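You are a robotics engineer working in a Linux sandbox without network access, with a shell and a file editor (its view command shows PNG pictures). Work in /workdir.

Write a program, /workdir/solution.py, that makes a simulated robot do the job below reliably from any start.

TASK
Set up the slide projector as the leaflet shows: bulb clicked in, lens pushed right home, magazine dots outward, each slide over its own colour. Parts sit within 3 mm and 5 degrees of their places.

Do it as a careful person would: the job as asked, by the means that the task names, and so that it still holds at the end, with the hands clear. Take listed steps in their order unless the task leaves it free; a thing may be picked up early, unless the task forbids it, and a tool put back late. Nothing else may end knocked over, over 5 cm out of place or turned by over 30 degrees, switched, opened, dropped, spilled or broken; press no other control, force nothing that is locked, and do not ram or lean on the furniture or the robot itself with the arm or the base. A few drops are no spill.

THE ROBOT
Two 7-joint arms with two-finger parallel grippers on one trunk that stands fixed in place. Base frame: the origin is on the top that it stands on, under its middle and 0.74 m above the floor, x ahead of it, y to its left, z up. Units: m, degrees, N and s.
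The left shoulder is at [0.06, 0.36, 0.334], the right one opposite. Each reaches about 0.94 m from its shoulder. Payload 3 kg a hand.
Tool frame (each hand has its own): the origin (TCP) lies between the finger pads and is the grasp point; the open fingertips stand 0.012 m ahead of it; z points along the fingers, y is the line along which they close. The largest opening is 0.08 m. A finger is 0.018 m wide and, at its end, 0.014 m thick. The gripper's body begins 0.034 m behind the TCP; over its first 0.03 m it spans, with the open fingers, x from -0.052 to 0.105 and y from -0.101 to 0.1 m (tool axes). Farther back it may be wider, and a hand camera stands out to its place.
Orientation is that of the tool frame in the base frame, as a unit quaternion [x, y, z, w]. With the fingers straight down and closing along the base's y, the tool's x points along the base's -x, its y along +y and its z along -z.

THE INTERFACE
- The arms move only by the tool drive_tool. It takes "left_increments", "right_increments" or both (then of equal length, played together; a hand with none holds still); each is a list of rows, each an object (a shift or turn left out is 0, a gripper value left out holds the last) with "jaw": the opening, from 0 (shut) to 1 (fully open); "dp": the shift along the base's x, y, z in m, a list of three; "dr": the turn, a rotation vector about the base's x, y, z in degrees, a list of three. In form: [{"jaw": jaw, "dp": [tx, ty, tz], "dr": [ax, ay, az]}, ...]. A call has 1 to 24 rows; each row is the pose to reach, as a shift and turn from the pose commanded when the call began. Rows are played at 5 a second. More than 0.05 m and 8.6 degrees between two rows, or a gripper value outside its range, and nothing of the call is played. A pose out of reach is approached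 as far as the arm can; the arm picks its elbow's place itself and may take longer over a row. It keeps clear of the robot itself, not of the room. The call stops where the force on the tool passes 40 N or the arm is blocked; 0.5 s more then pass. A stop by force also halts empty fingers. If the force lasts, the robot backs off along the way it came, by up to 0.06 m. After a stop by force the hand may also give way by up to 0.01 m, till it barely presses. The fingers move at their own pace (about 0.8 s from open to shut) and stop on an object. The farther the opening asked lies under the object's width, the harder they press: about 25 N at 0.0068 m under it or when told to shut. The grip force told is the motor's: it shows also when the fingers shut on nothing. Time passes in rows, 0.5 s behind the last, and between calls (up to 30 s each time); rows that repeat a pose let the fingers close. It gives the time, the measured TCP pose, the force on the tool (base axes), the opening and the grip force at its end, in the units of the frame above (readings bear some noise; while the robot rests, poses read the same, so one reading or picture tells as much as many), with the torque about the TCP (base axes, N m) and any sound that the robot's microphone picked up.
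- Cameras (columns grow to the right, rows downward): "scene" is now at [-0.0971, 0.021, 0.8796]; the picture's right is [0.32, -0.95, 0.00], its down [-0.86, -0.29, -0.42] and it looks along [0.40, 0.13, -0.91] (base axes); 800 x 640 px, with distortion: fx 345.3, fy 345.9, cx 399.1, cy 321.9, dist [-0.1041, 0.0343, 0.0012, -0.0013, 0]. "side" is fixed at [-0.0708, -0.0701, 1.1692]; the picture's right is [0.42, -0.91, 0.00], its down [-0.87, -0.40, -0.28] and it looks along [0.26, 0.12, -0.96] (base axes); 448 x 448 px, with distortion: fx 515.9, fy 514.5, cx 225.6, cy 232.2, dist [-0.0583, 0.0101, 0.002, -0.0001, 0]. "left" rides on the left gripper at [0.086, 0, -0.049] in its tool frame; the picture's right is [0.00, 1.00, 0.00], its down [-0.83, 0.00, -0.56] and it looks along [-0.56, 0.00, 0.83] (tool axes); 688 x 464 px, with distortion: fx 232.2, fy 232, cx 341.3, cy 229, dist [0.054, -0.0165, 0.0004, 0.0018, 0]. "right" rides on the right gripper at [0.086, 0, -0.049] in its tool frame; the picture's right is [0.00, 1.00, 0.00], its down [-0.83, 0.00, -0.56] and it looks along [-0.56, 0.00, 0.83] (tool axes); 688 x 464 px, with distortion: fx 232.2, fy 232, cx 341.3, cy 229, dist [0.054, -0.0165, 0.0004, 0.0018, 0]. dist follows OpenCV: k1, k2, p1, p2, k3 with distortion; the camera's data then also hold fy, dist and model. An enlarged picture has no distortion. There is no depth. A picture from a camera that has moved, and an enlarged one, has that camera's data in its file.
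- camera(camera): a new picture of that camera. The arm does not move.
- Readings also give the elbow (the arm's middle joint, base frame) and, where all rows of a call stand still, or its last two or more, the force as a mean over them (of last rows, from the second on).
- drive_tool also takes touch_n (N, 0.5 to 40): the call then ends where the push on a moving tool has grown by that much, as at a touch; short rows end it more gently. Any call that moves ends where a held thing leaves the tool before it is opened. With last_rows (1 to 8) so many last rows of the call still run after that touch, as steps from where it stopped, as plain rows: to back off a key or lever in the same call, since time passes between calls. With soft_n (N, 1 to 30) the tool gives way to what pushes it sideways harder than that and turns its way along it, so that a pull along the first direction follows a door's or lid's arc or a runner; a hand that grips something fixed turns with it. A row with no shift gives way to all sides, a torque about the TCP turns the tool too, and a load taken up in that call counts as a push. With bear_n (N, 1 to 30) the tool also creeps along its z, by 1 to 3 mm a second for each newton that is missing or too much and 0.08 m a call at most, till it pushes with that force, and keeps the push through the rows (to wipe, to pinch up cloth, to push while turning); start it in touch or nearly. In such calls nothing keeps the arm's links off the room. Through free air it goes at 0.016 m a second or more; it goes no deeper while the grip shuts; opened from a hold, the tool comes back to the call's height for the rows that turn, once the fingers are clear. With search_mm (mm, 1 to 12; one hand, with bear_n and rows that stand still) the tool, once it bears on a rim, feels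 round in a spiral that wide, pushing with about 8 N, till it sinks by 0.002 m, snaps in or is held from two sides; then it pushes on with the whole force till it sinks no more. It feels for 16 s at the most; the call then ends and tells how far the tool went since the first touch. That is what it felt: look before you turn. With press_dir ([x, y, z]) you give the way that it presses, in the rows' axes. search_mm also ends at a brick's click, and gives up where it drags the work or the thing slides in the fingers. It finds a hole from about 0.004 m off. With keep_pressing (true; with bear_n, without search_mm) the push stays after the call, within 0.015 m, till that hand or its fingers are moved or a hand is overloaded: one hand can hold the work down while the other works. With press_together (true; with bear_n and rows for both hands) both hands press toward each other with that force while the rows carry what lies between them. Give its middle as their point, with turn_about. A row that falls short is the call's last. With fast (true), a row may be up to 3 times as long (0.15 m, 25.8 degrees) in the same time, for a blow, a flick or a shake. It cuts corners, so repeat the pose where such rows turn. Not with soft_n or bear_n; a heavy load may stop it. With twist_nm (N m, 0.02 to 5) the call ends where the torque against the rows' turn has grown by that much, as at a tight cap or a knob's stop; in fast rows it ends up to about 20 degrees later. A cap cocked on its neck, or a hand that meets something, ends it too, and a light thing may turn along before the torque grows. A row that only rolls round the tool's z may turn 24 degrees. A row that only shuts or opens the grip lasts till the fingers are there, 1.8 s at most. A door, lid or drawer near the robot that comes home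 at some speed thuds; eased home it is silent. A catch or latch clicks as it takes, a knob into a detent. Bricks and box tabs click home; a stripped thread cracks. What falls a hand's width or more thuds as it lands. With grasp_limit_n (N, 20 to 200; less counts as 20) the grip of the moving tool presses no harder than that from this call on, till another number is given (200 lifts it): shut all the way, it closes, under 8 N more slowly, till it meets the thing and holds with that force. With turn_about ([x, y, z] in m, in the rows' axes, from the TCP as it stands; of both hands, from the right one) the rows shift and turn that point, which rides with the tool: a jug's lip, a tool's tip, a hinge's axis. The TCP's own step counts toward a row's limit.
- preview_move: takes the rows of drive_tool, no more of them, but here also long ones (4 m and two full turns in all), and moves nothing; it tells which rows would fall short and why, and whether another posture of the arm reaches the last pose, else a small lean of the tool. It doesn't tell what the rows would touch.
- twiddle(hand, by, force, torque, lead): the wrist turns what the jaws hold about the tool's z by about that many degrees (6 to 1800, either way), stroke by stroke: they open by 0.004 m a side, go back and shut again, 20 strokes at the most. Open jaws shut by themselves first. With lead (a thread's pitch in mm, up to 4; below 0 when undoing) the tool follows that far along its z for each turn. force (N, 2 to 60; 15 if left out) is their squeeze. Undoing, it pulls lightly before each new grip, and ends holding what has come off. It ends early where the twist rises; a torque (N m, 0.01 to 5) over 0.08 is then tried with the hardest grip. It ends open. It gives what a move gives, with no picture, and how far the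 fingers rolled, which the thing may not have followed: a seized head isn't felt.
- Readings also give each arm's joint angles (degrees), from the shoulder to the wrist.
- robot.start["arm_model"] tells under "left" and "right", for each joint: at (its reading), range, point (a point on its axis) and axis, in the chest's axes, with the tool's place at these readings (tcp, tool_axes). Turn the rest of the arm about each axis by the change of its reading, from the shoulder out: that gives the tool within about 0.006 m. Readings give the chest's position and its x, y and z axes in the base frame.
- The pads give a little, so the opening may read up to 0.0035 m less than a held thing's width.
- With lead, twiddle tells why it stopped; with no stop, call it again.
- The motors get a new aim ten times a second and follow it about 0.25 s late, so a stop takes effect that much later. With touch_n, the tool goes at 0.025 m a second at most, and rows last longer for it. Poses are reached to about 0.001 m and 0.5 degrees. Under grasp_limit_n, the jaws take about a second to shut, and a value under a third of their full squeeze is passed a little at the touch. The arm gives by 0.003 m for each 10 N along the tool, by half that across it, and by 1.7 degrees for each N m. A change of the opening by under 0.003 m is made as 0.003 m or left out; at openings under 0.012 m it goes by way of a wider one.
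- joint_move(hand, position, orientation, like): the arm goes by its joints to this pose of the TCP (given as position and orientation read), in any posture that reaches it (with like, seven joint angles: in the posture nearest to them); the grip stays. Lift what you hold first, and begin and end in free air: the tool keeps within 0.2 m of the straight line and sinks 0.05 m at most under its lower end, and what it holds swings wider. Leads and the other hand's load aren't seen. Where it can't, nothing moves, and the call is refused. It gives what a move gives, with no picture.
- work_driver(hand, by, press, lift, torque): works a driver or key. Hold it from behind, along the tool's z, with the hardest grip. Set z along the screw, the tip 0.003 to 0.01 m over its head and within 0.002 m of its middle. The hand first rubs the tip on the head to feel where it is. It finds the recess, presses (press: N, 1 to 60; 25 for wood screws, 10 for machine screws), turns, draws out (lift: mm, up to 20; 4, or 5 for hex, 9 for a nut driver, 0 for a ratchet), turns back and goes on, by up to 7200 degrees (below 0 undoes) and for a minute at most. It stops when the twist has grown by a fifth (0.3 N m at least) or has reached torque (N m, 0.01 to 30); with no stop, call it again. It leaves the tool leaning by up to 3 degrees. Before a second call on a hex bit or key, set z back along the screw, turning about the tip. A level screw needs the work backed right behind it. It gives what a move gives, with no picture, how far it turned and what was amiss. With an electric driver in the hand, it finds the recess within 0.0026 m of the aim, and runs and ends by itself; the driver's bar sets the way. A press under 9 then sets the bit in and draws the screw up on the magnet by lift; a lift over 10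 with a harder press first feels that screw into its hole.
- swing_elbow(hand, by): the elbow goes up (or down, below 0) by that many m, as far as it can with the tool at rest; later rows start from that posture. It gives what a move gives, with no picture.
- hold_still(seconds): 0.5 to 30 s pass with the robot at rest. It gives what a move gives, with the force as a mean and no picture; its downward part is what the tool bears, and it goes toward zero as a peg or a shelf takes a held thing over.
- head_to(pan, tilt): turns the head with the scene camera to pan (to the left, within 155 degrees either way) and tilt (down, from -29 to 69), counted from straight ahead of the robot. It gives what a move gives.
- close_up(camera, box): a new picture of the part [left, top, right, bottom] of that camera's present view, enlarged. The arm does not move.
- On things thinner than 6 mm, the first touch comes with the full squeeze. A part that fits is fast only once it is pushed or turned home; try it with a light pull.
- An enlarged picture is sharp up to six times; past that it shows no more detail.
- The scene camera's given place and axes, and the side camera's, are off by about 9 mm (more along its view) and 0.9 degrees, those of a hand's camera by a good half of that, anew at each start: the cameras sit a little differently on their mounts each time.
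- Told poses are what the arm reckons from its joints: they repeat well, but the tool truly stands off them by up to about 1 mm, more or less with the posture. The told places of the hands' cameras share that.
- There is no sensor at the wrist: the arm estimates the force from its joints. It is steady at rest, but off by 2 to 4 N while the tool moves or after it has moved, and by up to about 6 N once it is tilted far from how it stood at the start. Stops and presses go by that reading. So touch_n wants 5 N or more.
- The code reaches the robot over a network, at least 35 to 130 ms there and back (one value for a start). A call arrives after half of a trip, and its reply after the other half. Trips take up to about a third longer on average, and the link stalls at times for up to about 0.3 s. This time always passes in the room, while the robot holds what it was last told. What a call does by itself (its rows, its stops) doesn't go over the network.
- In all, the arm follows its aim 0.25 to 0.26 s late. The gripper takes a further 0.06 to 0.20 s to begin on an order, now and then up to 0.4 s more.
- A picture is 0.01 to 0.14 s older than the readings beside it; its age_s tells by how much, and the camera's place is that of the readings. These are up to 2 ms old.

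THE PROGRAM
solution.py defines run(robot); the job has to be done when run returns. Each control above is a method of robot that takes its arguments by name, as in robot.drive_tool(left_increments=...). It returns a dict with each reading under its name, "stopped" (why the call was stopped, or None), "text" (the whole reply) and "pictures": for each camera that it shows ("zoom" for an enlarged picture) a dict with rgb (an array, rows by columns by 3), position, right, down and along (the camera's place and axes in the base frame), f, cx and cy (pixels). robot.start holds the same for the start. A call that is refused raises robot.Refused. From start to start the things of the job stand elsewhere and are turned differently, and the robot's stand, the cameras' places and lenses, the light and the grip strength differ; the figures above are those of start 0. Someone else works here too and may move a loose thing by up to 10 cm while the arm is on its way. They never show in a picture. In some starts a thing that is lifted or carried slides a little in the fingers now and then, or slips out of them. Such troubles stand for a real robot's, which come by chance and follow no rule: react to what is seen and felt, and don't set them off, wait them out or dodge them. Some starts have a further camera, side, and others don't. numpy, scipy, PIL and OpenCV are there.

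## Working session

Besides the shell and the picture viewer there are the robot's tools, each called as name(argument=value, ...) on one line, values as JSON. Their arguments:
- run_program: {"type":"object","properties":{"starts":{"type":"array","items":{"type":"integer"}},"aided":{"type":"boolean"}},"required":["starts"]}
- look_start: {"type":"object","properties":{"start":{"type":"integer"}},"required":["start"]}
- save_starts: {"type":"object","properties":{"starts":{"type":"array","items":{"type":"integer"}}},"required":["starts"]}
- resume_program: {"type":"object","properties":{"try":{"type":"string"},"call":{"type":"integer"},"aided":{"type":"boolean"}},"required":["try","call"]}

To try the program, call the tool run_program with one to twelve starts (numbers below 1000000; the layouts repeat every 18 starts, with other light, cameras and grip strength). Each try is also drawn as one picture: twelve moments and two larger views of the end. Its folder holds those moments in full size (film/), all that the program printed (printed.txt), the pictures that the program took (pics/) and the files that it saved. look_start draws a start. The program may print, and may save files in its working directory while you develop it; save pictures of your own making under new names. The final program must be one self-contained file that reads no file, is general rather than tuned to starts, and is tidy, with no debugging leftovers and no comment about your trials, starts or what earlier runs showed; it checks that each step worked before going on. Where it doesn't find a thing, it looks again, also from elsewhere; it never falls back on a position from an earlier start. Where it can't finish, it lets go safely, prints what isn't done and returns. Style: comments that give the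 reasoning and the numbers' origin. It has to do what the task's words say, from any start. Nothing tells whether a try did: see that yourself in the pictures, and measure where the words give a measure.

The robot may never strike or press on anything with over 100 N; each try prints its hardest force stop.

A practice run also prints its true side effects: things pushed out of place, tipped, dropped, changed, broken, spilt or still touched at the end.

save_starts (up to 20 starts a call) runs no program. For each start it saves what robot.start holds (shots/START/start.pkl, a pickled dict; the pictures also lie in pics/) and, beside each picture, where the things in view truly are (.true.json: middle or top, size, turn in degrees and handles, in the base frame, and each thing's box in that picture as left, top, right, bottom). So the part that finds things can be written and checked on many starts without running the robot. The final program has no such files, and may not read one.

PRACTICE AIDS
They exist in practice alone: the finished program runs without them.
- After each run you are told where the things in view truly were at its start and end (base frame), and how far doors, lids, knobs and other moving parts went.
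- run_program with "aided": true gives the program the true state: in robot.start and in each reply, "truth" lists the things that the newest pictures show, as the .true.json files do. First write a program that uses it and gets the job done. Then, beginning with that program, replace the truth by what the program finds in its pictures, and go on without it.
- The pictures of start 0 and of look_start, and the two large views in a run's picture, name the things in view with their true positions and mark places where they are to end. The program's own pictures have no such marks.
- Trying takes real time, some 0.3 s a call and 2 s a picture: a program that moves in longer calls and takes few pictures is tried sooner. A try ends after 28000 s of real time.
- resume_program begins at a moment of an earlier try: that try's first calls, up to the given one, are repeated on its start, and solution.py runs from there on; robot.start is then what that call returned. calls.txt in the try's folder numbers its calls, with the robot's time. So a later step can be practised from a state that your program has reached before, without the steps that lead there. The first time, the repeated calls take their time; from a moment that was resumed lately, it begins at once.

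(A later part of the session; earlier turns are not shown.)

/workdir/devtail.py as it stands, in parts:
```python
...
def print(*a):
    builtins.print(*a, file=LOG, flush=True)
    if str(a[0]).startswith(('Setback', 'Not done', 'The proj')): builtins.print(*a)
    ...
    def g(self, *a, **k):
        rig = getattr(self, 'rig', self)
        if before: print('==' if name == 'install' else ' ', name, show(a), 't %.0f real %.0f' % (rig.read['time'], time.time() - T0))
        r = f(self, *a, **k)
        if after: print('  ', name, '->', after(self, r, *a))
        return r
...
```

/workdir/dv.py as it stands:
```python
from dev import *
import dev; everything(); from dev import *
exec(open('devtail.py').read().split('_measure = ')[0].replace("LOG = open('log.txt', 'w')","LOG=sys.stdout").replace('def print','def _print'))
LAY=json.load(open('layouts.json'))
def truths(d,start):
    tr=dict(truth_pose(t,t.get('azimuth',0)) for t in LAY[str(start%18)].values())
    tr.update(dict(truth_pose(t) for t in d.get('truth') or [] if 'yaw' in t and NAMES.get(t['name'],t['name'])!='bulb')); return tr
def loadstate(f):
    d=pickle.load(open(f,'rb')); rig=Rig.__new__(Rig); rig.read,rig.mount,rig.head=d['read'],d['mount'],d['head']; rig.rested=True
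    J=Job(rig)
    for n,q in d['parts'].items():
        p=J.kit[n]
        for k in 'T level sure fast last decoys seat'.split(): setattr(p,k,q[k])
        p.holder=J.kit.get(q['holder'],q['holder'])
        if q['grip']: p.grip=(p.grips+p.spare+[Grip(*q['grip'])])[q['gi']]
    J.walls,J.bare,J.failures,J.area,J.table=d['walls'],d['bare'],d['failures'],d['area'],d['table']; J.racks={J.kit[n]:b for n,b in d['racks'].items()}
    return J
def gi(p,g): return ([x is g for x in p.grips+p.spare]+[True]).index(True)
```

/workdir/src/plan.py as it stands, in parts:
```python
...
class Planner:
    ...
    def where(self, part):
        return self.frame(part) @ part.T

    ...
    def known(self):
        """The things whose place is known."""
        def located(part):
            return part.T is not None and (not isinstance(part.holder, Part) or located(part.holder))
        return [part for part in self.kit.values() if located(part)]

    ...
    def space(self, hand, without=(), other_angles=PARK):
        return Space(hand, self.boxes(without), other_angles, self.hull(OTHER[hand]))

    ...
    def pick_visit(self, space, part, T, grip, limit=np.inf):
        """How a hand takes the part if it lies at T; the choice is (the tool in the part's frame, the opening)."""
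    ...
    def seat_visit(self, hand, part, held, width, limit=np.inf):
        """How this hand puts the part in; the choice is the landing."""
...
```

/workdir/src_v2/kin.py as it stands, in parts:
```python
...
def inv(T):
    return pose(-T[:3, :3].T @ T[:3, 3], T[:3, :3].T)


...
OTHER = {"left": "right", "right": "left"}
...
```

View /workdir/v/a.png

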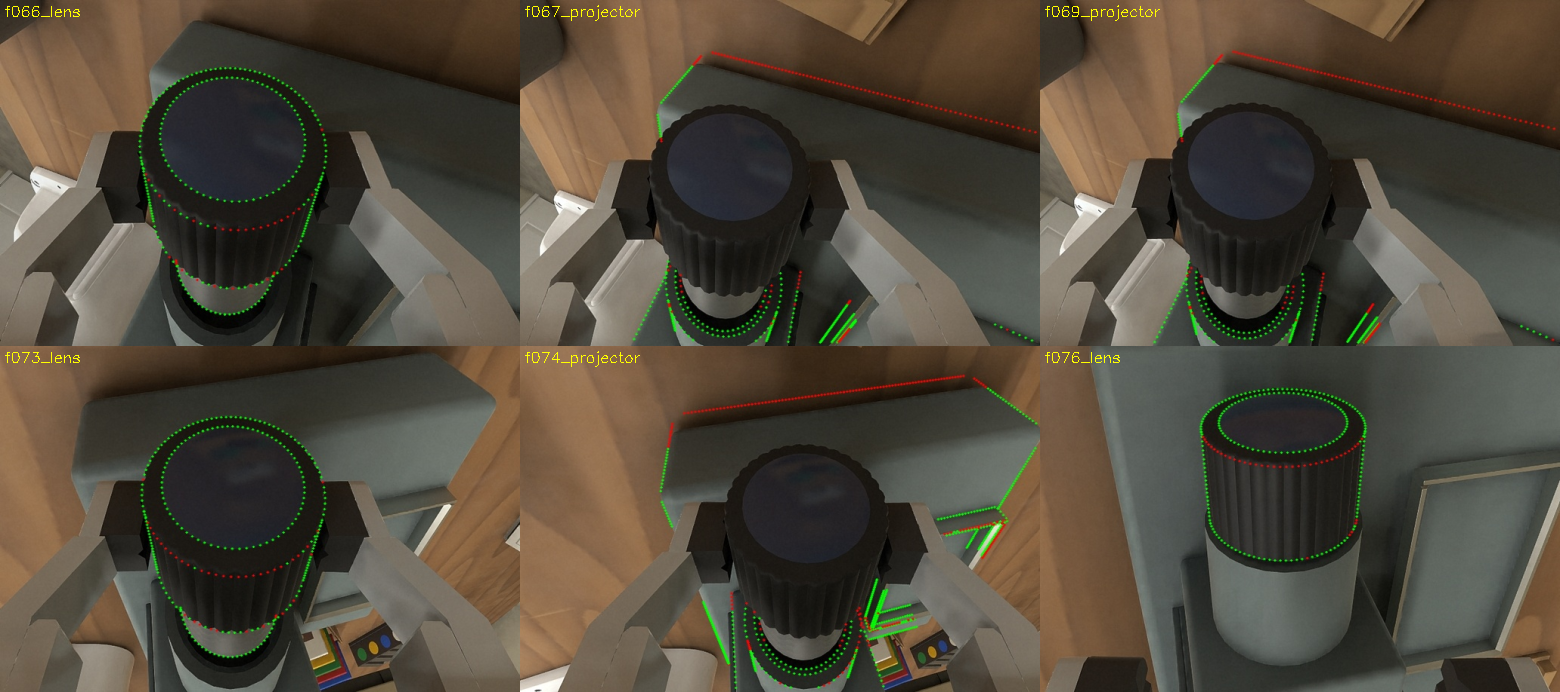

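run_program(starts=[13,14,1,4,5,6], aided=true)

```text
start 13: the program ran to its end; ended at 732 s after 477 calls; force stops 0; side effects: none; picture: runs/032_start13/film.png
truly, at the start (base frame, m): slide projector middle [0.258, -0.123, 0.059], turned 89.0 degrees; condenser lens middle [0.246, 0.115, 0.03], turned -109.0 degrees; heat filter middle [0.232, 0.074, 0.03], turned -109.0 degrees; lamp house cover middle [0.4, 0.178, 0.048], turned -105.0 degrees; projection lens middle [0.424, -0.145, 0.023], turned -112.0 degrees; slide magazine middle [0.487, -0.519, 0.014], turned -129.0 degrees; red slide middle [0.338, -0.412, 0.029], turned -67.0 degrees; white slide middle [0.296, -0.312, 0.029], turned -67.0 degrees; blue slide middle [0.352, -0.445, 0.029], turned -67.0 degrees; yellow slide middle [0.31, -0.346, 0.029], turned -67.0 degrees; green slide middle [0.324, -0.379, 0.029], turned -67.0 degrees; projector bulb middle [0.062, 0.238, 0.014], turned 115.0 degrees; leaflet middle [0.638, -0.074, 0.133], turned -85.0 degrees; slide rack middle [0.324, -0.379, 0.009], turned -67.0 degrees; lens cradle middle [0.425, -0.325, 0.008], turned -90.0 degrees; glass rack middle [0.239, 0.095, 0.01], turned -109.0 degrees
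truly, at the end (base frame, m): slide projector middle [0.255, -0.124, 0.059], turned 90.0 degrees; condenser lens middle [0.213, -0.178, 0.084], turned 90.0 degrees; heat filter middle [0.214, -0.142, 0.084], turned 89.0 degrees; lamp house cover middle [0.213, -0.178, 0.098], turned -90.0 degrees; projection lens middle [0.213, -0.049, 0.083], turned 90.0 degrees; slide magazine middle [0.31, -0.125, 0.064], turned 90.0 degrees; red slide middle [0.311, -0.169, 0.079], turned -90.0 degrees; white slide middle [0.311, -0.147, 0.079], turned 90.0 degrees; blue slide middle [0.311, -0.125, 0.079], turned -90.0 degrees; yellow slide middle [0.311, -0.103, 0.079], turned 90.0 degrees; green slide middle [0.31, -0.081, 0.079], turned 90.0 degrees; projector bulb middle [0.213, -0.217, 0.088], turned -34.0 degrees; slide rack middle [0.324, -0.378, 0.009], turned -67.0 degrees
Setback: the white slide seems to have slipped.
The projector is set up.

start 14: the program ran to its end; ended at 864 s after 568 calls; force stops 0; side effects: none; picture: runs/032_start14/film.png
truly, at the start (base frame, m): slide projector middle [0.287, 0.065, 0.059], turned 178.0 degrees; condenser lens middle [0.228, 0.265, 0.03], turned -81.0 degrees; heat filter middle [0.235, 0.221, 0.03], turned -81.0 degrees; lamp house cover middle [0.401, 0.257, 0.048], turned 100.0 degrees; projection lens middle [0.415, -0.106, 0.023], turned 92.0 degrees; slide magazine middle [0.448, -0.285, 0.014], turned 93.0 degrees; red slide middle [0.168, -0.253, 0.029], turned -112.0 degrees; white slide middle [0.208, -0.152, 0.029], turned -112.0 degrees; blue slide middle [0.154, -0.286, 0.029], turned -112.0 degrees; yellow slide middle [0.194, -0.186, 0.029], turned -112.0 degrees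; green slide middle [0.181, -0.219, 0.029], turned -112.0 degrees; projector bulb middle [0.079, 0.241, 0.014], turned 179.0 degrees; leaflet middle [0.582, 0.014, 0.133], turned -93.0 degrees
truly, at the end (base frame, m): slide projector middle [0.287, 0.065, 0.059], turned 178.0 degrees; condenser lens middle [0.34, 0.021, 0.084], turned 178.0 degrees; heat filter middle [0.304, 0.022, 0.084], turned 178.0 degrees; lamp house cover middle [0.341, 0.021, 0.098], turned -2.0 degrees; projection lens middle [0.211, 0.025, 0.083], turned 178.0 degrees; slide magazine middle [0.29, 0.119, 0.064], turned 178.0 degrees; red slide middle [0.334, 0.118, 0.079], turned 178.0 degrees; white slide middle [0.313, 0.118, 0.079], turned 178.0 degrees; blue slide middle [0.291, 0.12, 0.079], turned 178.0 degrees; yellow slide middle [0.268, 0.119, 0.079], turned 178.0 degrees; green slide middle [0.247, 0.121, 0.079], turned 178.0 degrees; projector bulb middle [0.379, 0.019, 0.088], turned 156.0 degrees
Setback: the right arm didn't get there: stopped (right hand): the held thing left the tool; the commanded pose is now the measured one.
Setback: the right hand didn't get there: stopped in row 7 (right hand): the held thing left the tool; the commanded pose is now the measured one.
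The projector is set up.

start 1: the program ran to its end; ended at 711 s after 476 calls; force stops 0; side effects: none; picture: runs/032_start1/film.png
truly, at the start (base frame, m): slide projector middle [0.288, 0.007, 0.059], turned -74.0 degrees; condenser lens middle [0.256, 0.244, 0.03], turned -93.0 degrees; heat filter middle [0.254, 0.2, 0.03], turned -93.0 degrees; lamp house cover middle [0.367, 0.328, 0.048], turned -89.0 degrees; projection lens middle [0.357, -0.192, 0.023], turned 94.0 degrees; slide magazine middle [0.385, -0.448, 0.014], turned 116.0 degrees; red slide middle [0.262, -0.343, 0.029], turned -71.0 degrees; white slide middle [0.226, -0.242, 0.029], turned -71.0 degrees; blue slide middle [0.274, -0.377, 0.029], turned -71.0 degrees; yellow slide middle [0.238, -0.276, 0.029], turned -71.0 degrees; green slide middle [0.25, -0.31, 0.029], turned -71.0 degrees; projector bulb middle [0.176, 0.28, 0.014], turned 34.0 degrees; leaflet middle [0.588, -0.028, 0.133], turned -88.0 degrees; lens cradle middle [0.425, -0.225, 0.008], turned -90.0 degrees; slide rack middle [0.25, -0.31, 0.009], turned -71.0 degrees; glass rack middle [0.255, 0.222, 0.01], turned -93.0 degrees
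truly, at the end (base frame, m): slide projector middle [0.288, 0.007, 0.059], turned -74.0 degrees; condenser lens middle [0.315, 0.07, 0.084], turned -74.0 degrees; heat filter middle [0.323, 0.036, 0.084], turned -74.0 degrees; lamp house cover middle [0.314, 0.071, 0.098], turned -74.0 degrees; projection lens middle [0.349, -0.054, 0.083], turned -74.0 degrees; slide magazine middle [0.236, -0.007, 0.064], turned -74.0 degrees; red slide middle [0.225, 0.035, 0.079], turned -73.0 degrees; white slide middle [0.231, 0.014, 0.079], turned -74.0 degrees; blue slide middle [0.238, -0.007, 0.079], turned -74.0 degrees; yellow slide middle [0.244, -0.028, 0.079], turned -74.0 degrees; green slide middle [0.249, -0.05, 0.079], turned -73.0 degrees; projector bulb middle [0.303, 0.108, 0.088], turned -6.0 degrees
Setback: the bulb has slipped.
Setback: the left arm would come too near the robot.
The projector is set up.

start 4: the program ran to its end; ended at 830 s after 556 calls; force stops 0; side effects: none; picture: runs/032_start4/film.png
truly, at the start (base frame, m): slide projector middle [0.2, 0.019, 0.059], turned 10.0 degrees; condenser lens middle [0.218, 0.247, 0.03], turned -104.0 degrees; heat filter middle [0.207, 0.204, 0.03], turned -104.0 degrees; lamp house cover middle [0.321, 0.271, 0.048], turned -89.0 degrees; projection lens middle [0.333, -0.193, 0.03], turned -79.0 degrees; slide magazine middle [0.459, -0.253, 0.014], turned -12.0 degrees; red slide middle [0.241, -0.255, 0.029], turned -73.0 degrees; white slide middle [0.209, -0.152, 0.029], turned -73.0 degrees; blue slide middle [0.251, -0.289, 0.029], turned -73.0 degrees; yellow slide middle [0.22, -0.186, 0.029], turned -73.0 degrees; green slide middle [0.23, -0.22, 0.029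], turned -73.0 degrees; projector bulb middle [0.332, 0.445, 0.014], turned 127.0 degrees; leaflet middle [0.519, 0.062, 0.133], turned -90.0 degrees
truly, at the end (base frame, m): slide projector middle [0.2, 0.019, 0.059], turned 10.0 degrees; condenser lens middle [0.139, 0.051, 0.084], turned 10.0 degrees; heat filter middle [0.175, 0.057, 0.084], turned 10.0 degrees; lamp house cover middle [0.138, 0.051, 0.098], turned -170.0 degrees; projection lens middle [0.267, 0.073, 0.083], turned 11.0 degrees; slide magazine middle [0.209, -0.035, 0.064], turned 10.0 degrees; red slide middle [0.166, -0.042, 0.079], turned 10.0 degrees; white slide middle [0.188, -0.039, 0.079], turned 10.0 degrees; blue slide middle [0.209, -0.035, 0.079], turned 10.0 degrees; yellow slide middle [0.231, -0.032, 0.079], turned 10.0 degrees; green slide middle [0.253, -0.027, 0.079], turned 10.0 degrees; projector bulb middle [0.101, 0.044, 0.088], turned 1.0 degrees
Setback: the left arm would come too near the robot.
The projector is set up.

start 5: the program ran to its end; ended at 618 s after 428 calls; force stops 0; side effects: none; picture: runs/032_start5/film.png
truly, at the start (base frame, m): slide projector middle [0.253, -0.03, 0.059], turned 4.0 degrees; condenser lens middle [0.205, 0.253, 0.03], turned -115.0 degrees; heat filter middle [0.186, 0.213, 0.03], turned -115.0 degrees; lamp house cover middle [0.393, 0.203, 0.048], turned -77.0 degrees; projection lens middle [0.518, -0.281, 0.023], turned 64.0 degrees; slide magazine middle [0.409, -0.422, 0.014], turned -63.0 degrees; red slide middle [0.268, -0.293, 0.029], turned -93.0 degrees; white slide middle [0.272, -0.186, 0.029], turned -93.0 degrees; blue slide middle [0.266, -0.329, 0.029], turned -93.0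 degrees; yellow slide middle [0.271, -0.222, 0.029], turned -93.0 degrees; green slide middle [0.269, -0.257, 0.029], turned -93.0 degrees; projector bulb middle [0.39, 0.379, 0.014], turned 172.0 degrees; leaflet middle [0.627, 0.027, 0.133], turned -95.0 degrees; lens cradle middle [0.425, -0.225, 0.008], turned -90.0 degrees
truly, at the end (base frame, m): slide projector middle [0.253, -0.03, 0.059], turned 4.0 degrees; condenser lens middle [0.196, 0.008, 0.084], turned 4.0 degrees; heat filter middle [0.232, 0.011, 0.084], turned 4.0 degrees; lamp house cover middle [0.195, 0.008, 0.098], turned 4.0 degrees; projection lens middle [0.325, 0.017, 0.083], turned 4.0 degrees; slide magazine middle [0.256, -0.085, 0.064], turned 4.0 degrees; red slide middle [0.212, -0.088, 0.079], turned 5.0 degrees; white slide middle [0.234, -0.087, 0.079], turned 4.0 degrees; blue slide middle [0.255, -0.086, 0.079], turned 4.0 degrees; yellow slide middle [0.278, -0.082, 0.079], turned 4.0 degrees; green slide middle [0.299, -0.081, 0.079], turned 4.0 degrees; projector bulb middle [0.157, 0.005, 0.088], turned -25.0 degrees
The projector is set up.

start 6: the program ran to its end; ended at 844 s after 549 calls; force stops 0; side effects: none; picture: runs/032_start6/film.png
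truly, at the start (base frame, m): slide projector middle [0.309, -0.217, 0.059], turned -93.0 degrees; condenser lens middle [0.18, 0.016, 0.03], turned -108.0 degrees; heat filter middle [0.167, -0.026, 0.03], turned -108.0 degrees; lamp house cover middle [0.373, 0.08, 0.048], turned 81.0 degrees; projection lens middle [0.5, -0.444, 0.023], turned 91.0 degrees; slide magazine middle [0.448, -0.571, 0.014], turned 59.0 degrees; red slide middle [0.271, -0.519, 0.029], turned -85.0 degrees; white slide middle [0.261, -0.412, 0.029], turned -85.0 degrees; blue slide middle [0.275, -0.555, 0.029], turned -85.0 degrees; yellow slide middle [0.265, -0.448, 0.029], turned -85.0 degrees; green slide middle [0.268, -0.483, 0.029], turned -85.0 degrees; projector bulb middle [0.111, 0.185, 0.014], turned -165.0 degrees; leaflet middle [0.611, -0.172, 0.133], turned -88.0 degrees; lens cradle middle [0.425, -0.425, 0.008], turned -90.0 degrees; slide rack middle [0.268, -0.483, 0.009], turned -85.0 degrees
truly, at the end (base frame, m): slide projector middle [0.309, -0.217, 0.059], turned -93.0 degrees; condenser lens middle [0.354, -0.165, 0.084], turned -93.0 degrees; heat filter middle [0.352, -0.201, 0.084], turned -93.0 degrees; lamp house cover middle [0.354, -0.164, 0.098], turned 87.0 degrees; projection lens middle [0.348, -0.294, 0.083], turned -93.0 degrees; slide magazine middle [0.256, -0.214, 0.064], turned -93.0 degrees; red slide middle [0.259, -0.17, 0.079], turned -93.0 degrees; white slide middle [0.257, -0.192, 0.079], turned -93.0 degrees; blue slide middle [0.257, -0.215, 0.079], turned -93.0 degrees; yellow slide middle [0.265, -0.447, 0.029], turned -85.0 degrees; green slide middle [0.253, -0.257, 0.079], turned -93.0 degrees; projector bulb middle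 [0.355, -0.126, 0.088], turned 50.0 degrees; slide rack middle [0.268, -0.483, 0.009], turned -85.0 degrees; lens cradle middle [0.425, -0.425, 0.008], turned -90.0 degrees
Setback: the white slide seems to have slipped.
Setback: no hand has room to take the yellow slide.
Setback: no hand has room to take the yellow slide.
Setback: no hand has room to take the yellow slide.
Setback: no hand has room to take the yellow slide.
Setback: no hand has room to take the yellow slide.
Setback: no hand has room to take the yellow slide.
Setback: no hand has room to take the yellow slide.
Setback: no hand has room to take the yellow slide.
Setback: no hand has room to take the yellow slide.
Setback: no hand has room to take the yellow slide.
Setback: no hand has room to take the yellow slide.
Setback: no hand has room to take the yellow slide.
Not done: yellow slide.
```

```bash
cd /workdir; ls runs/032_start6 | grep -v "^[fos][0-9]"; ls runs/032_start6/s*.pkl; grep -n "yellow" runs/032_start6/log.txt | cut -c1-170 | grep -v "survey\|Setback" | head -20; cat > t48.py <<'E'
from dv import *
import glob
J=loadstate(sorted(glob.glob('runs/032_start6/s*.pkl'))[-1]); p=J.kit['yellow slide']; print(p.T.round(4),p.level,p.sure,len(J.failures))
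for hand in OTHER:
    sp=J.space(hand,[p])
    print(hand,[(i,round(J.pick_visit(sp,p,J.where(p),g).cost,1)) for i,g in enumerate(p.grips) if J.pick_visit(sp,p,J.where(p),g).poses])
    print(hand,'seat',[(i,round(c,1)) for i,g in enumerate(p.grips) for c in [J.seat_visit(hand,p,inv(g.T),g.width).cost] if c<99])
for q in J.known(): print(q.name,(J.where(q)[:3,3]*1000).round(),end='; ')
E
OMP_NUM_THREADS=1 python3 t48.py
```

```text
calls.txt
film
film.png
log.txt
pics
printed.txt
solution.py
runs/032_start6/s055.pkl
runs/032_start6/s059.pkl
runs/032_start6/s087.pkl
87:   read_dots -> magazine red white blue yellow green
109:   read_dots -> magazine red white blue yellow green
116:    f057_yellow_slide refine found 0.91 share 0.60 moved [0.1 0.2 0. ] [-0.1 -0.   1.9] vs truth [ 0.2 -0.1  0. ]
140:   plan_pick -> yellow slide 33.7 right grip w3 c2.0 visit 2.7 [-12.  13.   2. 143. -12.  71.  -6.]
161:   plan_pick -> yellow slide inf None None None
179:   plan_pick -> yellow slide inf None None None
198:   plan_pick -> yellow slide inf None None None
199:== install yellow slide t 763 real 578
200:   plan_pick -> yellow slide inf None None None
201:  clear_way yellow slide t 763 real 580
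207:   plan_pick -> yellow slide inf None None None
208:== install yellow slide t 772 real 590
209:   plan_pick -> yellow slide inf None None None
210:  clear_way yellow slide t 772 real 592
216:   plan_pick -> yellow slide inf None None None
217:== install yellow slide t 772 real 602
218:   plan_pick -> yellow slide inf None None None
219:  clear_way yellow slide t 772 real 604
225:   plan_pick -> yellow slide inf None None None
226:== install yellow slide t 772 real 614
[[ 0.088  0.996 -0.     0.265]
 [-0.996  0.088  0.    -0.448]
 [ 0.     0.     1.     0.029]
 [ 0.     0.     0.     1.   ]] True True 1
left []
left seat [(0, np.float64(4.5)), (5, np.float64(4.8)), (10, np.float64(3.0)), (11, np.float64(2.4)), (12, np.float64(9.2)), (15, np.float64(3.8)), (16, np.float64(8.4)), (17, np.float64(3.2)), (24, np.float64(4.6)), (25, np.float64(5.3)), (26, np.float64(10.6)), (27, np.float64(5.4)), (40, np.float64(4.4)), (41, np.float64(5.2)), (42, np.float64(4.1)), (43, np.float64(4.6))]
right [(0, np.float64(13.8)), (4, np.float64(4.8)), (5, np.float64(12.8)), (8, np.float64(4.2)), (10, np.float64(15.0)), (13, np.float64(7.0)), (15, np.float64(17.1)), (19, np.float64(7.8)), (24, np.float64(13.6)), (25, np.float64(13.6)), (28, np.float64(8.4)), (29, np.float64(7.0)), (30, np.float64(3.2)), (31, np.float64(2.5)), (33, np.float64(1.9))]
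right seat []
leaflet [ 615. -171.    1.]; projector [ 309. -217.    0.]; cover [ 354. -164.   50.]; magazine [ 257. -215.   50.]; lens [ 348. -293.   84.]; red slide [ 259. -171.   79.]; blue slide [ 257. -214.   79.]; yellow slide [ 265. -448.   29.]; green slide [ 254. -258.   79.]; heat filter [ 352. -201.   84.]; white slide [ 258. -193.   79.]; condenser [ 354. -165.   84.]; bulb [ 355. -126.   87.]; lamp block [259. 145.   0.]; 
```

```bash
cd /workdir && wc -l src/*.py && cat src/plan.py
```

```text
   283 src/edges.py
    13 src/head.py
   443 src/job.py
   153 src/kin.py
   149 src/kit.py
   189 src/parts.py
   268 src/plan.py
   170 src/rig.py
   273 src/room.py
   353 src/scout.py
   124 src/search.py
  2418 total


# ---------------------------------------------------------------- choosing hands, grips and postures
Visit = namedtuple("Visit", "cost poses angles choice")  # the tool's way, the posture to begin in, what was chosen
NOWHERE = Visit(np.inf, None, None, None)
PARK = np.array([20, -35, -62, 135, -25, 65, -40.0])  # out to the side, where the arm hides little of the table
HOVER = 0.075  # from this far back, the hand's camera has a part in the middle of its picture
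CLEAR = 0.05  # from this far back, the open fingers are clear of what they held
HANDOVER_COST, RELAY_COST = 6.0, 11.0  # for a change of grip: from hand to hand, or by way of the table


def sampled(poses, step=0.012):
    return [poses[0]] + [between(a, b, s) for a, b in zip(poses, poses[1:])
                         for s in np.linspace(0, 1, int(apart(a, b)[0] / step) + 2)[1:]]


def and_off(poses):
    """A way to where the hand lets go, with the room that it then needs to draw back."""
    return [*poses, poses[-1] @ shift(z=-CLEAR), poses[-1]]


class Planner:
    """Knows where the things are, and finds ways for the hands among them."""

    def __init__(self, rig):
        self.rig = rig
        self.kit, self.steps = make_kit()
        self.walls = room_boxes((0, -0.6), (0.645, 0.6))  # about a small table, until the true one has been seen
        self.unseen = []  # boxes that stand for things not yet found
        self.racks = {}  # for each slide or glass, the stretch of rack that it was found in
        self.bare = np.zeros((0, 2))  # points of the table with nothing near them
        self.failures = []  # (hand, tool pose) where something didn't work
        self.snags = []  # tool poses on the way to which a finger met something

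    def frame(self, part):
        if part.holder is None:
            return SAME
        return self.rig.tool(part.holder) if part.holder in OTHER else self.where(part.holder)

    def where(self, part):
        return self.frame(part) @ part.T

    def note(self, part, T, holder):
        """The part is now at T, with this holder."""
        part.holder = holder
        part.T = squared(inv(self.frame(part)) @ T)
        # The pads keep a plate, and the axis of a round part that is held across, in the plane midway between them.
        if part.edge_on():
            tilt = np.cross(part.T[:3, 0], Y) * np.sign(part.T[1, 0])
        elif holder in OTHER and len(part.rolls) > 1 and abs(part.T[1, 2]) < 0.5:
            tilt = np.cross(Y, part.T[:3, 2]) * part.T[1, 2]
        else:
            return
        part.T = pose(part.T[:3, 3] * [1, 0, 1], Rotation.from_rotvec(tilt).as_matrix() @ part.T[:3, :3])

    def known(self):
        """The things whose place is known."""
        def located(part):
            return part.T is not None and (not isinstance(part.holder, Part) or located(part.holder))
        return [part for part in self.kit.values() if located(part)]

    def load(self, hand):
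        return [part for part in self.steps if part.holder == hand]

    def hull(self, hand):
        """The hand's boxes with those of its load."""
        return hand_boxes(self.rig.width(hand)) + [b for part in self.load(hand) for b in placed(part.T, part.boxes)]

    def boxes(self, without=()):
        standing = [part for part in self.known() if part.holder not in OTHER and part not in without]
        return (self.walls + self.unseen + list(self.racks.values())
                + [b for part in standing for b in placed(self.where(part), part.boxes)])

    def space(self, hand, without=(), other_angles=PARK):
        return Space(hand, self.boxes(without), other_angles, self.hull(OTHER[hand]))

    def best_visit(self, space, ways, hull, limit=np.inf):
        """The cheapest of these ways (cost, tool poses, choice) that the hand has room for."""
        if not ways:
            return NOWHERE
        clear = []
        gaps, lows = space.tool_gap(np.array([poses[-1] for _, poses, _ in ways]), hull)
        for (cost, poses, choice), gap, low in zip(ways, gaps, lows):
            if gap > 0.001 and low > 0.0005 and cost < limit:
                gap = space.tool_gap(np.array(sampled(poses)), hull)[0].min()
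                for hand, T in self.failures:
                    distance, angle = apart(T, poses[-1])
                    cost += 4 * (hand == space.hand and distance < 0.015) * max(1 - angle / 40, 0)
                clear.append((cost + narrowness(gap, 0.001, 0.012), poses, choice))
        cost, index, angles = space.best_posture([way[:2] for way in clear], hull, self.rig.angles(space.hand), limit)
        return NOWHERE if index is None else Visit(cost, clear[index][1], angles, clear[index][2])

    def pick_visit(self, space, part, T, grip, limit=np.inf):
        """How a hand takes the part if it lies at T; the choice is (the tool in the part's frame, the opening)."""
        def snags(tool):
            return sum(apart(tool, snag)[0] < 0.012 and abs(tool[:3, 1] @ snag[:3, 1]) > 0.9 for snag in self.snags)

        tools = [T @ roll @ grip.T for roll in part.rolls if (T @ roll @ grip.T)[2, 2] < -0.3]
        best = NOWHERE
        # Where a finger has met something, a narrow opening may still get by.
        for play, cost, dread in ((0.016, 0.0, 12), (0.007, 1.5, 5)):
            opening = min(grip.width + play, 0.08)
            ways = [(dread * snags(tool), [tool @ shift(z=-HOVER), tool], inv(T) @ tool) for tool in tools]
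            visit = self.best_visit(space, ways, hand_boxes(opening), min(limit, best.cost) - cost)
            if visit.poses:
                best = visit._replace(cost=visit.cost + cost, choice=(visit.choice, opening))
        return best

    def entry_poses(self, part, landing, held):
        """The tool's way into the seat, for a part held at this pose."""
        last = part.seat @ landing @ inv(held)
        return [self.where(part.home) @ mm(*offset) @ last for offset in [*part.entry, O]]

    def seat_visit(self, hand, part, held, width, limit=np.inf):
        """How this hand puts the part in; the choice is the landing."""
        ways = []
        for cost, landing in part.landings:
            poses = self.entry_poses(part, landing, held)
            # A camera that ends up lower than the seat can't look into it.
            below = (self.where(part.home) @ part.seat)[2, 3] > apply(poses[-1], HAND_EYE)[2]
            ways.append((cost + 2.5 * below, and_off(poses), landing))
        return self.best_visit(self.space(hand, [part]), ways, hand_boxes(width + part.play), limit)

    @staticmethod
    def second_grips(part, held, width, grip):
        """Where a second hand has room for this grip beside the first: (cost, the tool in the part's frame)."""
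        tools = np.array([held @ roll @ grip.T for roll in part.rolls])
        tools = tools[tools[:, 2, 2] < 0.45]  # the wrists need room too, so the hands come from well apart
        if not len(tools):
            return []
        boxes, halves = stacked(hand_boxes(min(grip.width + 0.012, 0.08)))
        first = stacked(hand_boxes(width + 0.008))
        gaps = np.min([box_gap(tools[:, None] @ shift(z=-back) @ boxes, halves, *first) for back in (0, 0.02, 0.05)], 0)
        return [(narrowness(gap, 0.003, 0.012) + 2 * max(T[2, 2], 0), inv(held) @ T) for gap, T in zip(gaps, tools) if gap > 0.003]

    def onward(self, hand, part, grip, changes, known, limit=np.inf):
        """What it costs to get the part from this grip into its seat, with so many changes of grip at most."""
        key = hand, id(grip)
        if key not in known:
            known[key] = self.seat_visit(hand, part, inv(grip.T), grip.width).cost if part.seats_with(grip) else np.inf
        best = known[key]
        if changes and not isinstance(part, Plate):
            return min(best, RELAY_COST)
        for second in part.grips if changes else ():
            cost = HANDOVER_COST + second.cost
            if cost < min(best, limit):
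                if (id(grip), id(second)) not in known:
                    room = self.second_grips(part, inv(grip.T), grip.width, second)
                    known[id(grip), id(second)] = min([c for c, _ in room], default=np.inf)
                cost += known[id(grip), id(second)]
            if cost < min(best, limit):
                best = min(best, cost + self.onward(OTHER[hand], part, second, changes - 1, known, min(best, limit) - cost))
        return best

    def odd_grips(self, space, part):
        """Spare grips on a round part, moved at random to where there is more room.

        They may be askew by 10 degrees, since the closing fingers turn the part straight.
        """
        T, found = self.where(part), []
        for grip in part.spare if len(part.rolls) > 1 else ():
            hull = hand_boxes(min(grip.width + 0.007, 0.08))
            holds = np.array([roll @ grip.T for roll in part.rolls])
            gaps = np.minimum(*space.tool_gap(T @ holds, hull))
            for hold in holds[np.argsort(-gaps)[:2]] if gaps.max() > -0.008 else ():
                errors = CHANCE.uniform(-1, 1, (60, 6)) * [0.002, 0, 0.002, *np.radians([6, 6, 10])]
                tries = hold @ np.array([twist(error) for error in errors])
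                gaps = np.minimum(*space.tool_gap(T @ tries, hull))
                found.append((gaps.max(), Grip(tries[np.argmax(gaps)], grip.width, grip.cost + 1)))
        return [grip for gap, grip in sorted(found, key=lambda entry: -entry[0])[:24] if gap > 0.001]

    def plan_pick(self, part, without=(), aside=False):
        """The cheapest way to take a part, to put it in or just aside: (cost, hand, grip, visit)."""
        best, known, picks = (np.inf, None, None, None), {}, {}
        spaces = {hand: self.space(hand, [part, *without]) for hand in OTHER}
        rounds = [(0, part.grips), (0, part.spare), (1, part.grips), (1, part.spare), (2, part.grips), (2, part.spare), (1, None)]
        for changes, some in rounds:
            if some is None:
                some = self.odd_grips(spaces["left"], part) if best[0] > RELAY_COST + 7 else []
            for grip, hand in itertools.product(sorted(some, key=lambda grip: grip.cost), OTHER):
                # No seat costs less than one, and that much is always to come.
                rest = 1 + changes * HANDOVER_COST if isinstance(part, Plate) else (
                    RELAY_COST if changes else 1 if some is part.grips else np.inf)
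                least = grip.cost + (0 if aside else rest)
                if least + 0.5 >= best[0]:
                    continue
                room = best[0] - least
                if (hand, id(grip)) not in picks:
                    picks[hand, id(grip)] = self.pick_visit(spaces[hand], part, self.where(part), grip, room)
                visit = picks[hand, id(grip)]
                cost = grip.cost + visit.cost
                if visit.cost < room:
                    cost += 0 if aside else self.onward(hand, part, grip, changes, known, best[0] - cost)
                    if cost < best[0]:
                        best = (cost, hand, grip, visit)
        return best

    @staticmethod
    def restings(part):
        """How a held part may be put down, best first: with the hand above it and clear of the table, and not tilted."""
        def option(stance, same, tilt):
            tool = stance @ same @ inv(part.T) @ turn("y", tilt)
            tool = shift(z=-corners(placed(tool @ part.T @ inv(same), part.boxes))[:, 2].min()) @ tool
            low = corners(placed(tool, hand_boxes(part.grip.width))).min(0)[2]
            cost = tool[2, 2] + 3 * (tool[2, 2] > -0.3) + 10 * (low < 0.001) + abs(tilt) / 10 + (stance is not part.stances[0]) / 2
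            return cost, tool @ part.T

        options = [min((option(stance, same, tilt) for same in (*part.rolls, *part.alike)), key=lambda option: option[0])
                   for stance in part.stances for tilt in (0, 15, -15, 30, -30, 50, -50)]
        return [T for _, T in sorted(options, key=lambda option: option[0])]

    def plan_rest(self, part):
        """Where the hand puts its load down so that it can be taken anew; the choice is the part's pose there."""
        hand, restings = part.holder, self.restings(part)
        takers = sorted(((grip.cost + self.seat_visit(taker, part, inv(grip.T), grip.width).cost, taker, grip)
                         for taker in OTHER for grip in part.grips), key=lambda entry: entry[0])
        spaces = {taker: self.space(taker, [part]) for taker in OTHER}
        best, count = NOWHERE, 0
        boxes, halves = stacked(part.boxes)
        for tried, place in enumerate(CHANCE.permutation(self.bare)[:400]):
            if tried % 60 == 59 and not count:
                restings.pop(0)
            T = shift(*place) @ turn("z", CHANCE.uniform(0, 360)) @ restings[0]
            if box_gap((T @ boxes)[None], halves, *spaces[hand].room)[0] < 0.04:
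                continue
            tool = T @ inv(part.T)
            visit = self.best_visit(spaces[hand], [(0.0, and_off([shift(z=0.06) @ tool, tool]), T)],
                                    hand_boxes(min(part.grip.width + 0.01, 0.08)), min(best.cost, 8))
            if visit.poses:
                rest, count = 30, count + 1  # any place is better than none
                for cost, taker, grip in takers:
                    limit = min(rest, best.cost - visit.cost) - cost
                    rest = min(rest, cost + self.pick_visit(spaces[taker], part, T, grip, limit).cost) if limit > 0.5 else rest
                best = min(best, visit._replace(cost=visit.cost + rest), key=lambda visit: visit.cost)
                if best.cost < takers[0][0] + 2 + count / 5:
                    break
        return best

    def plan_handover(self, part):
        """Where the two hands meet: (cost, the taker's grip, the giver's visit, the taker's visit)."""
        giver, taker = part.holder, OTHER[part.holder]
        options, known = [], {}
        for changes in range(2):
            for grip in part.grips if not options else ():
                room = self.second_grips(part, part.T, part.grip.width, grip)
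                rest = grip.cost + self.onward(taker, part, grip, changes, known) if room else np.inf
                options += [(cost + rest, grip, T) for cost, T in room if rest < np.inf]
        best = (np.inf, None, None, None)
        for cost, grip, T in sorted(options, key=lambda option: option[0])[:30]:
            if cost + 3 > best[0]:
                break
            # The hands come from their own sides, and mostly from above, to a place in front of the robot.
            second = part.T @ T
            across = unit(Z - second[:3, 2])
            ahead = unit(np.cross(across, Z + second[:3, 2] + 0.01 * X))
            meeting = inv(pose(part.T[:3, 3], np.column_stack([ahead, across, np.cross(ahead, across)])))
            ways = []
            for place, heading, pitch in itertools.product(((0.33, 0, 0.24), (0.4, 0, 0.33)), (0, 35, -35), (20, -15, -50)):
                tool = pose(place) @ turn("z", heading) @ turn("y", pitch) @ turn("x" if giver == "left" else "y", 180) @ meeting
                ways.append((strain(postures(taker, tool @ second, 10)).min(initial=np.inf), and_off([tool]), None))
            give = self.best_visit(self.space(giver), ways, self.hull(giver), best[0] - cost)
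            if give.poses:
                tool, opening = give.poses[0] @ second, min(grip.width + 0.012, 0.08)
                take = self.best_visit(self.space(taker, (), give.angles), [(0.0, [tool @ shift(z=-HOVER), tool], (T, opening))],
                                       hand_boxes(opening))
                if cost + give.cost + take.cost / 2 < best[0]:
                    best = (cost + give.cost + take.cost / 2, grip, give, take)
        return best
```

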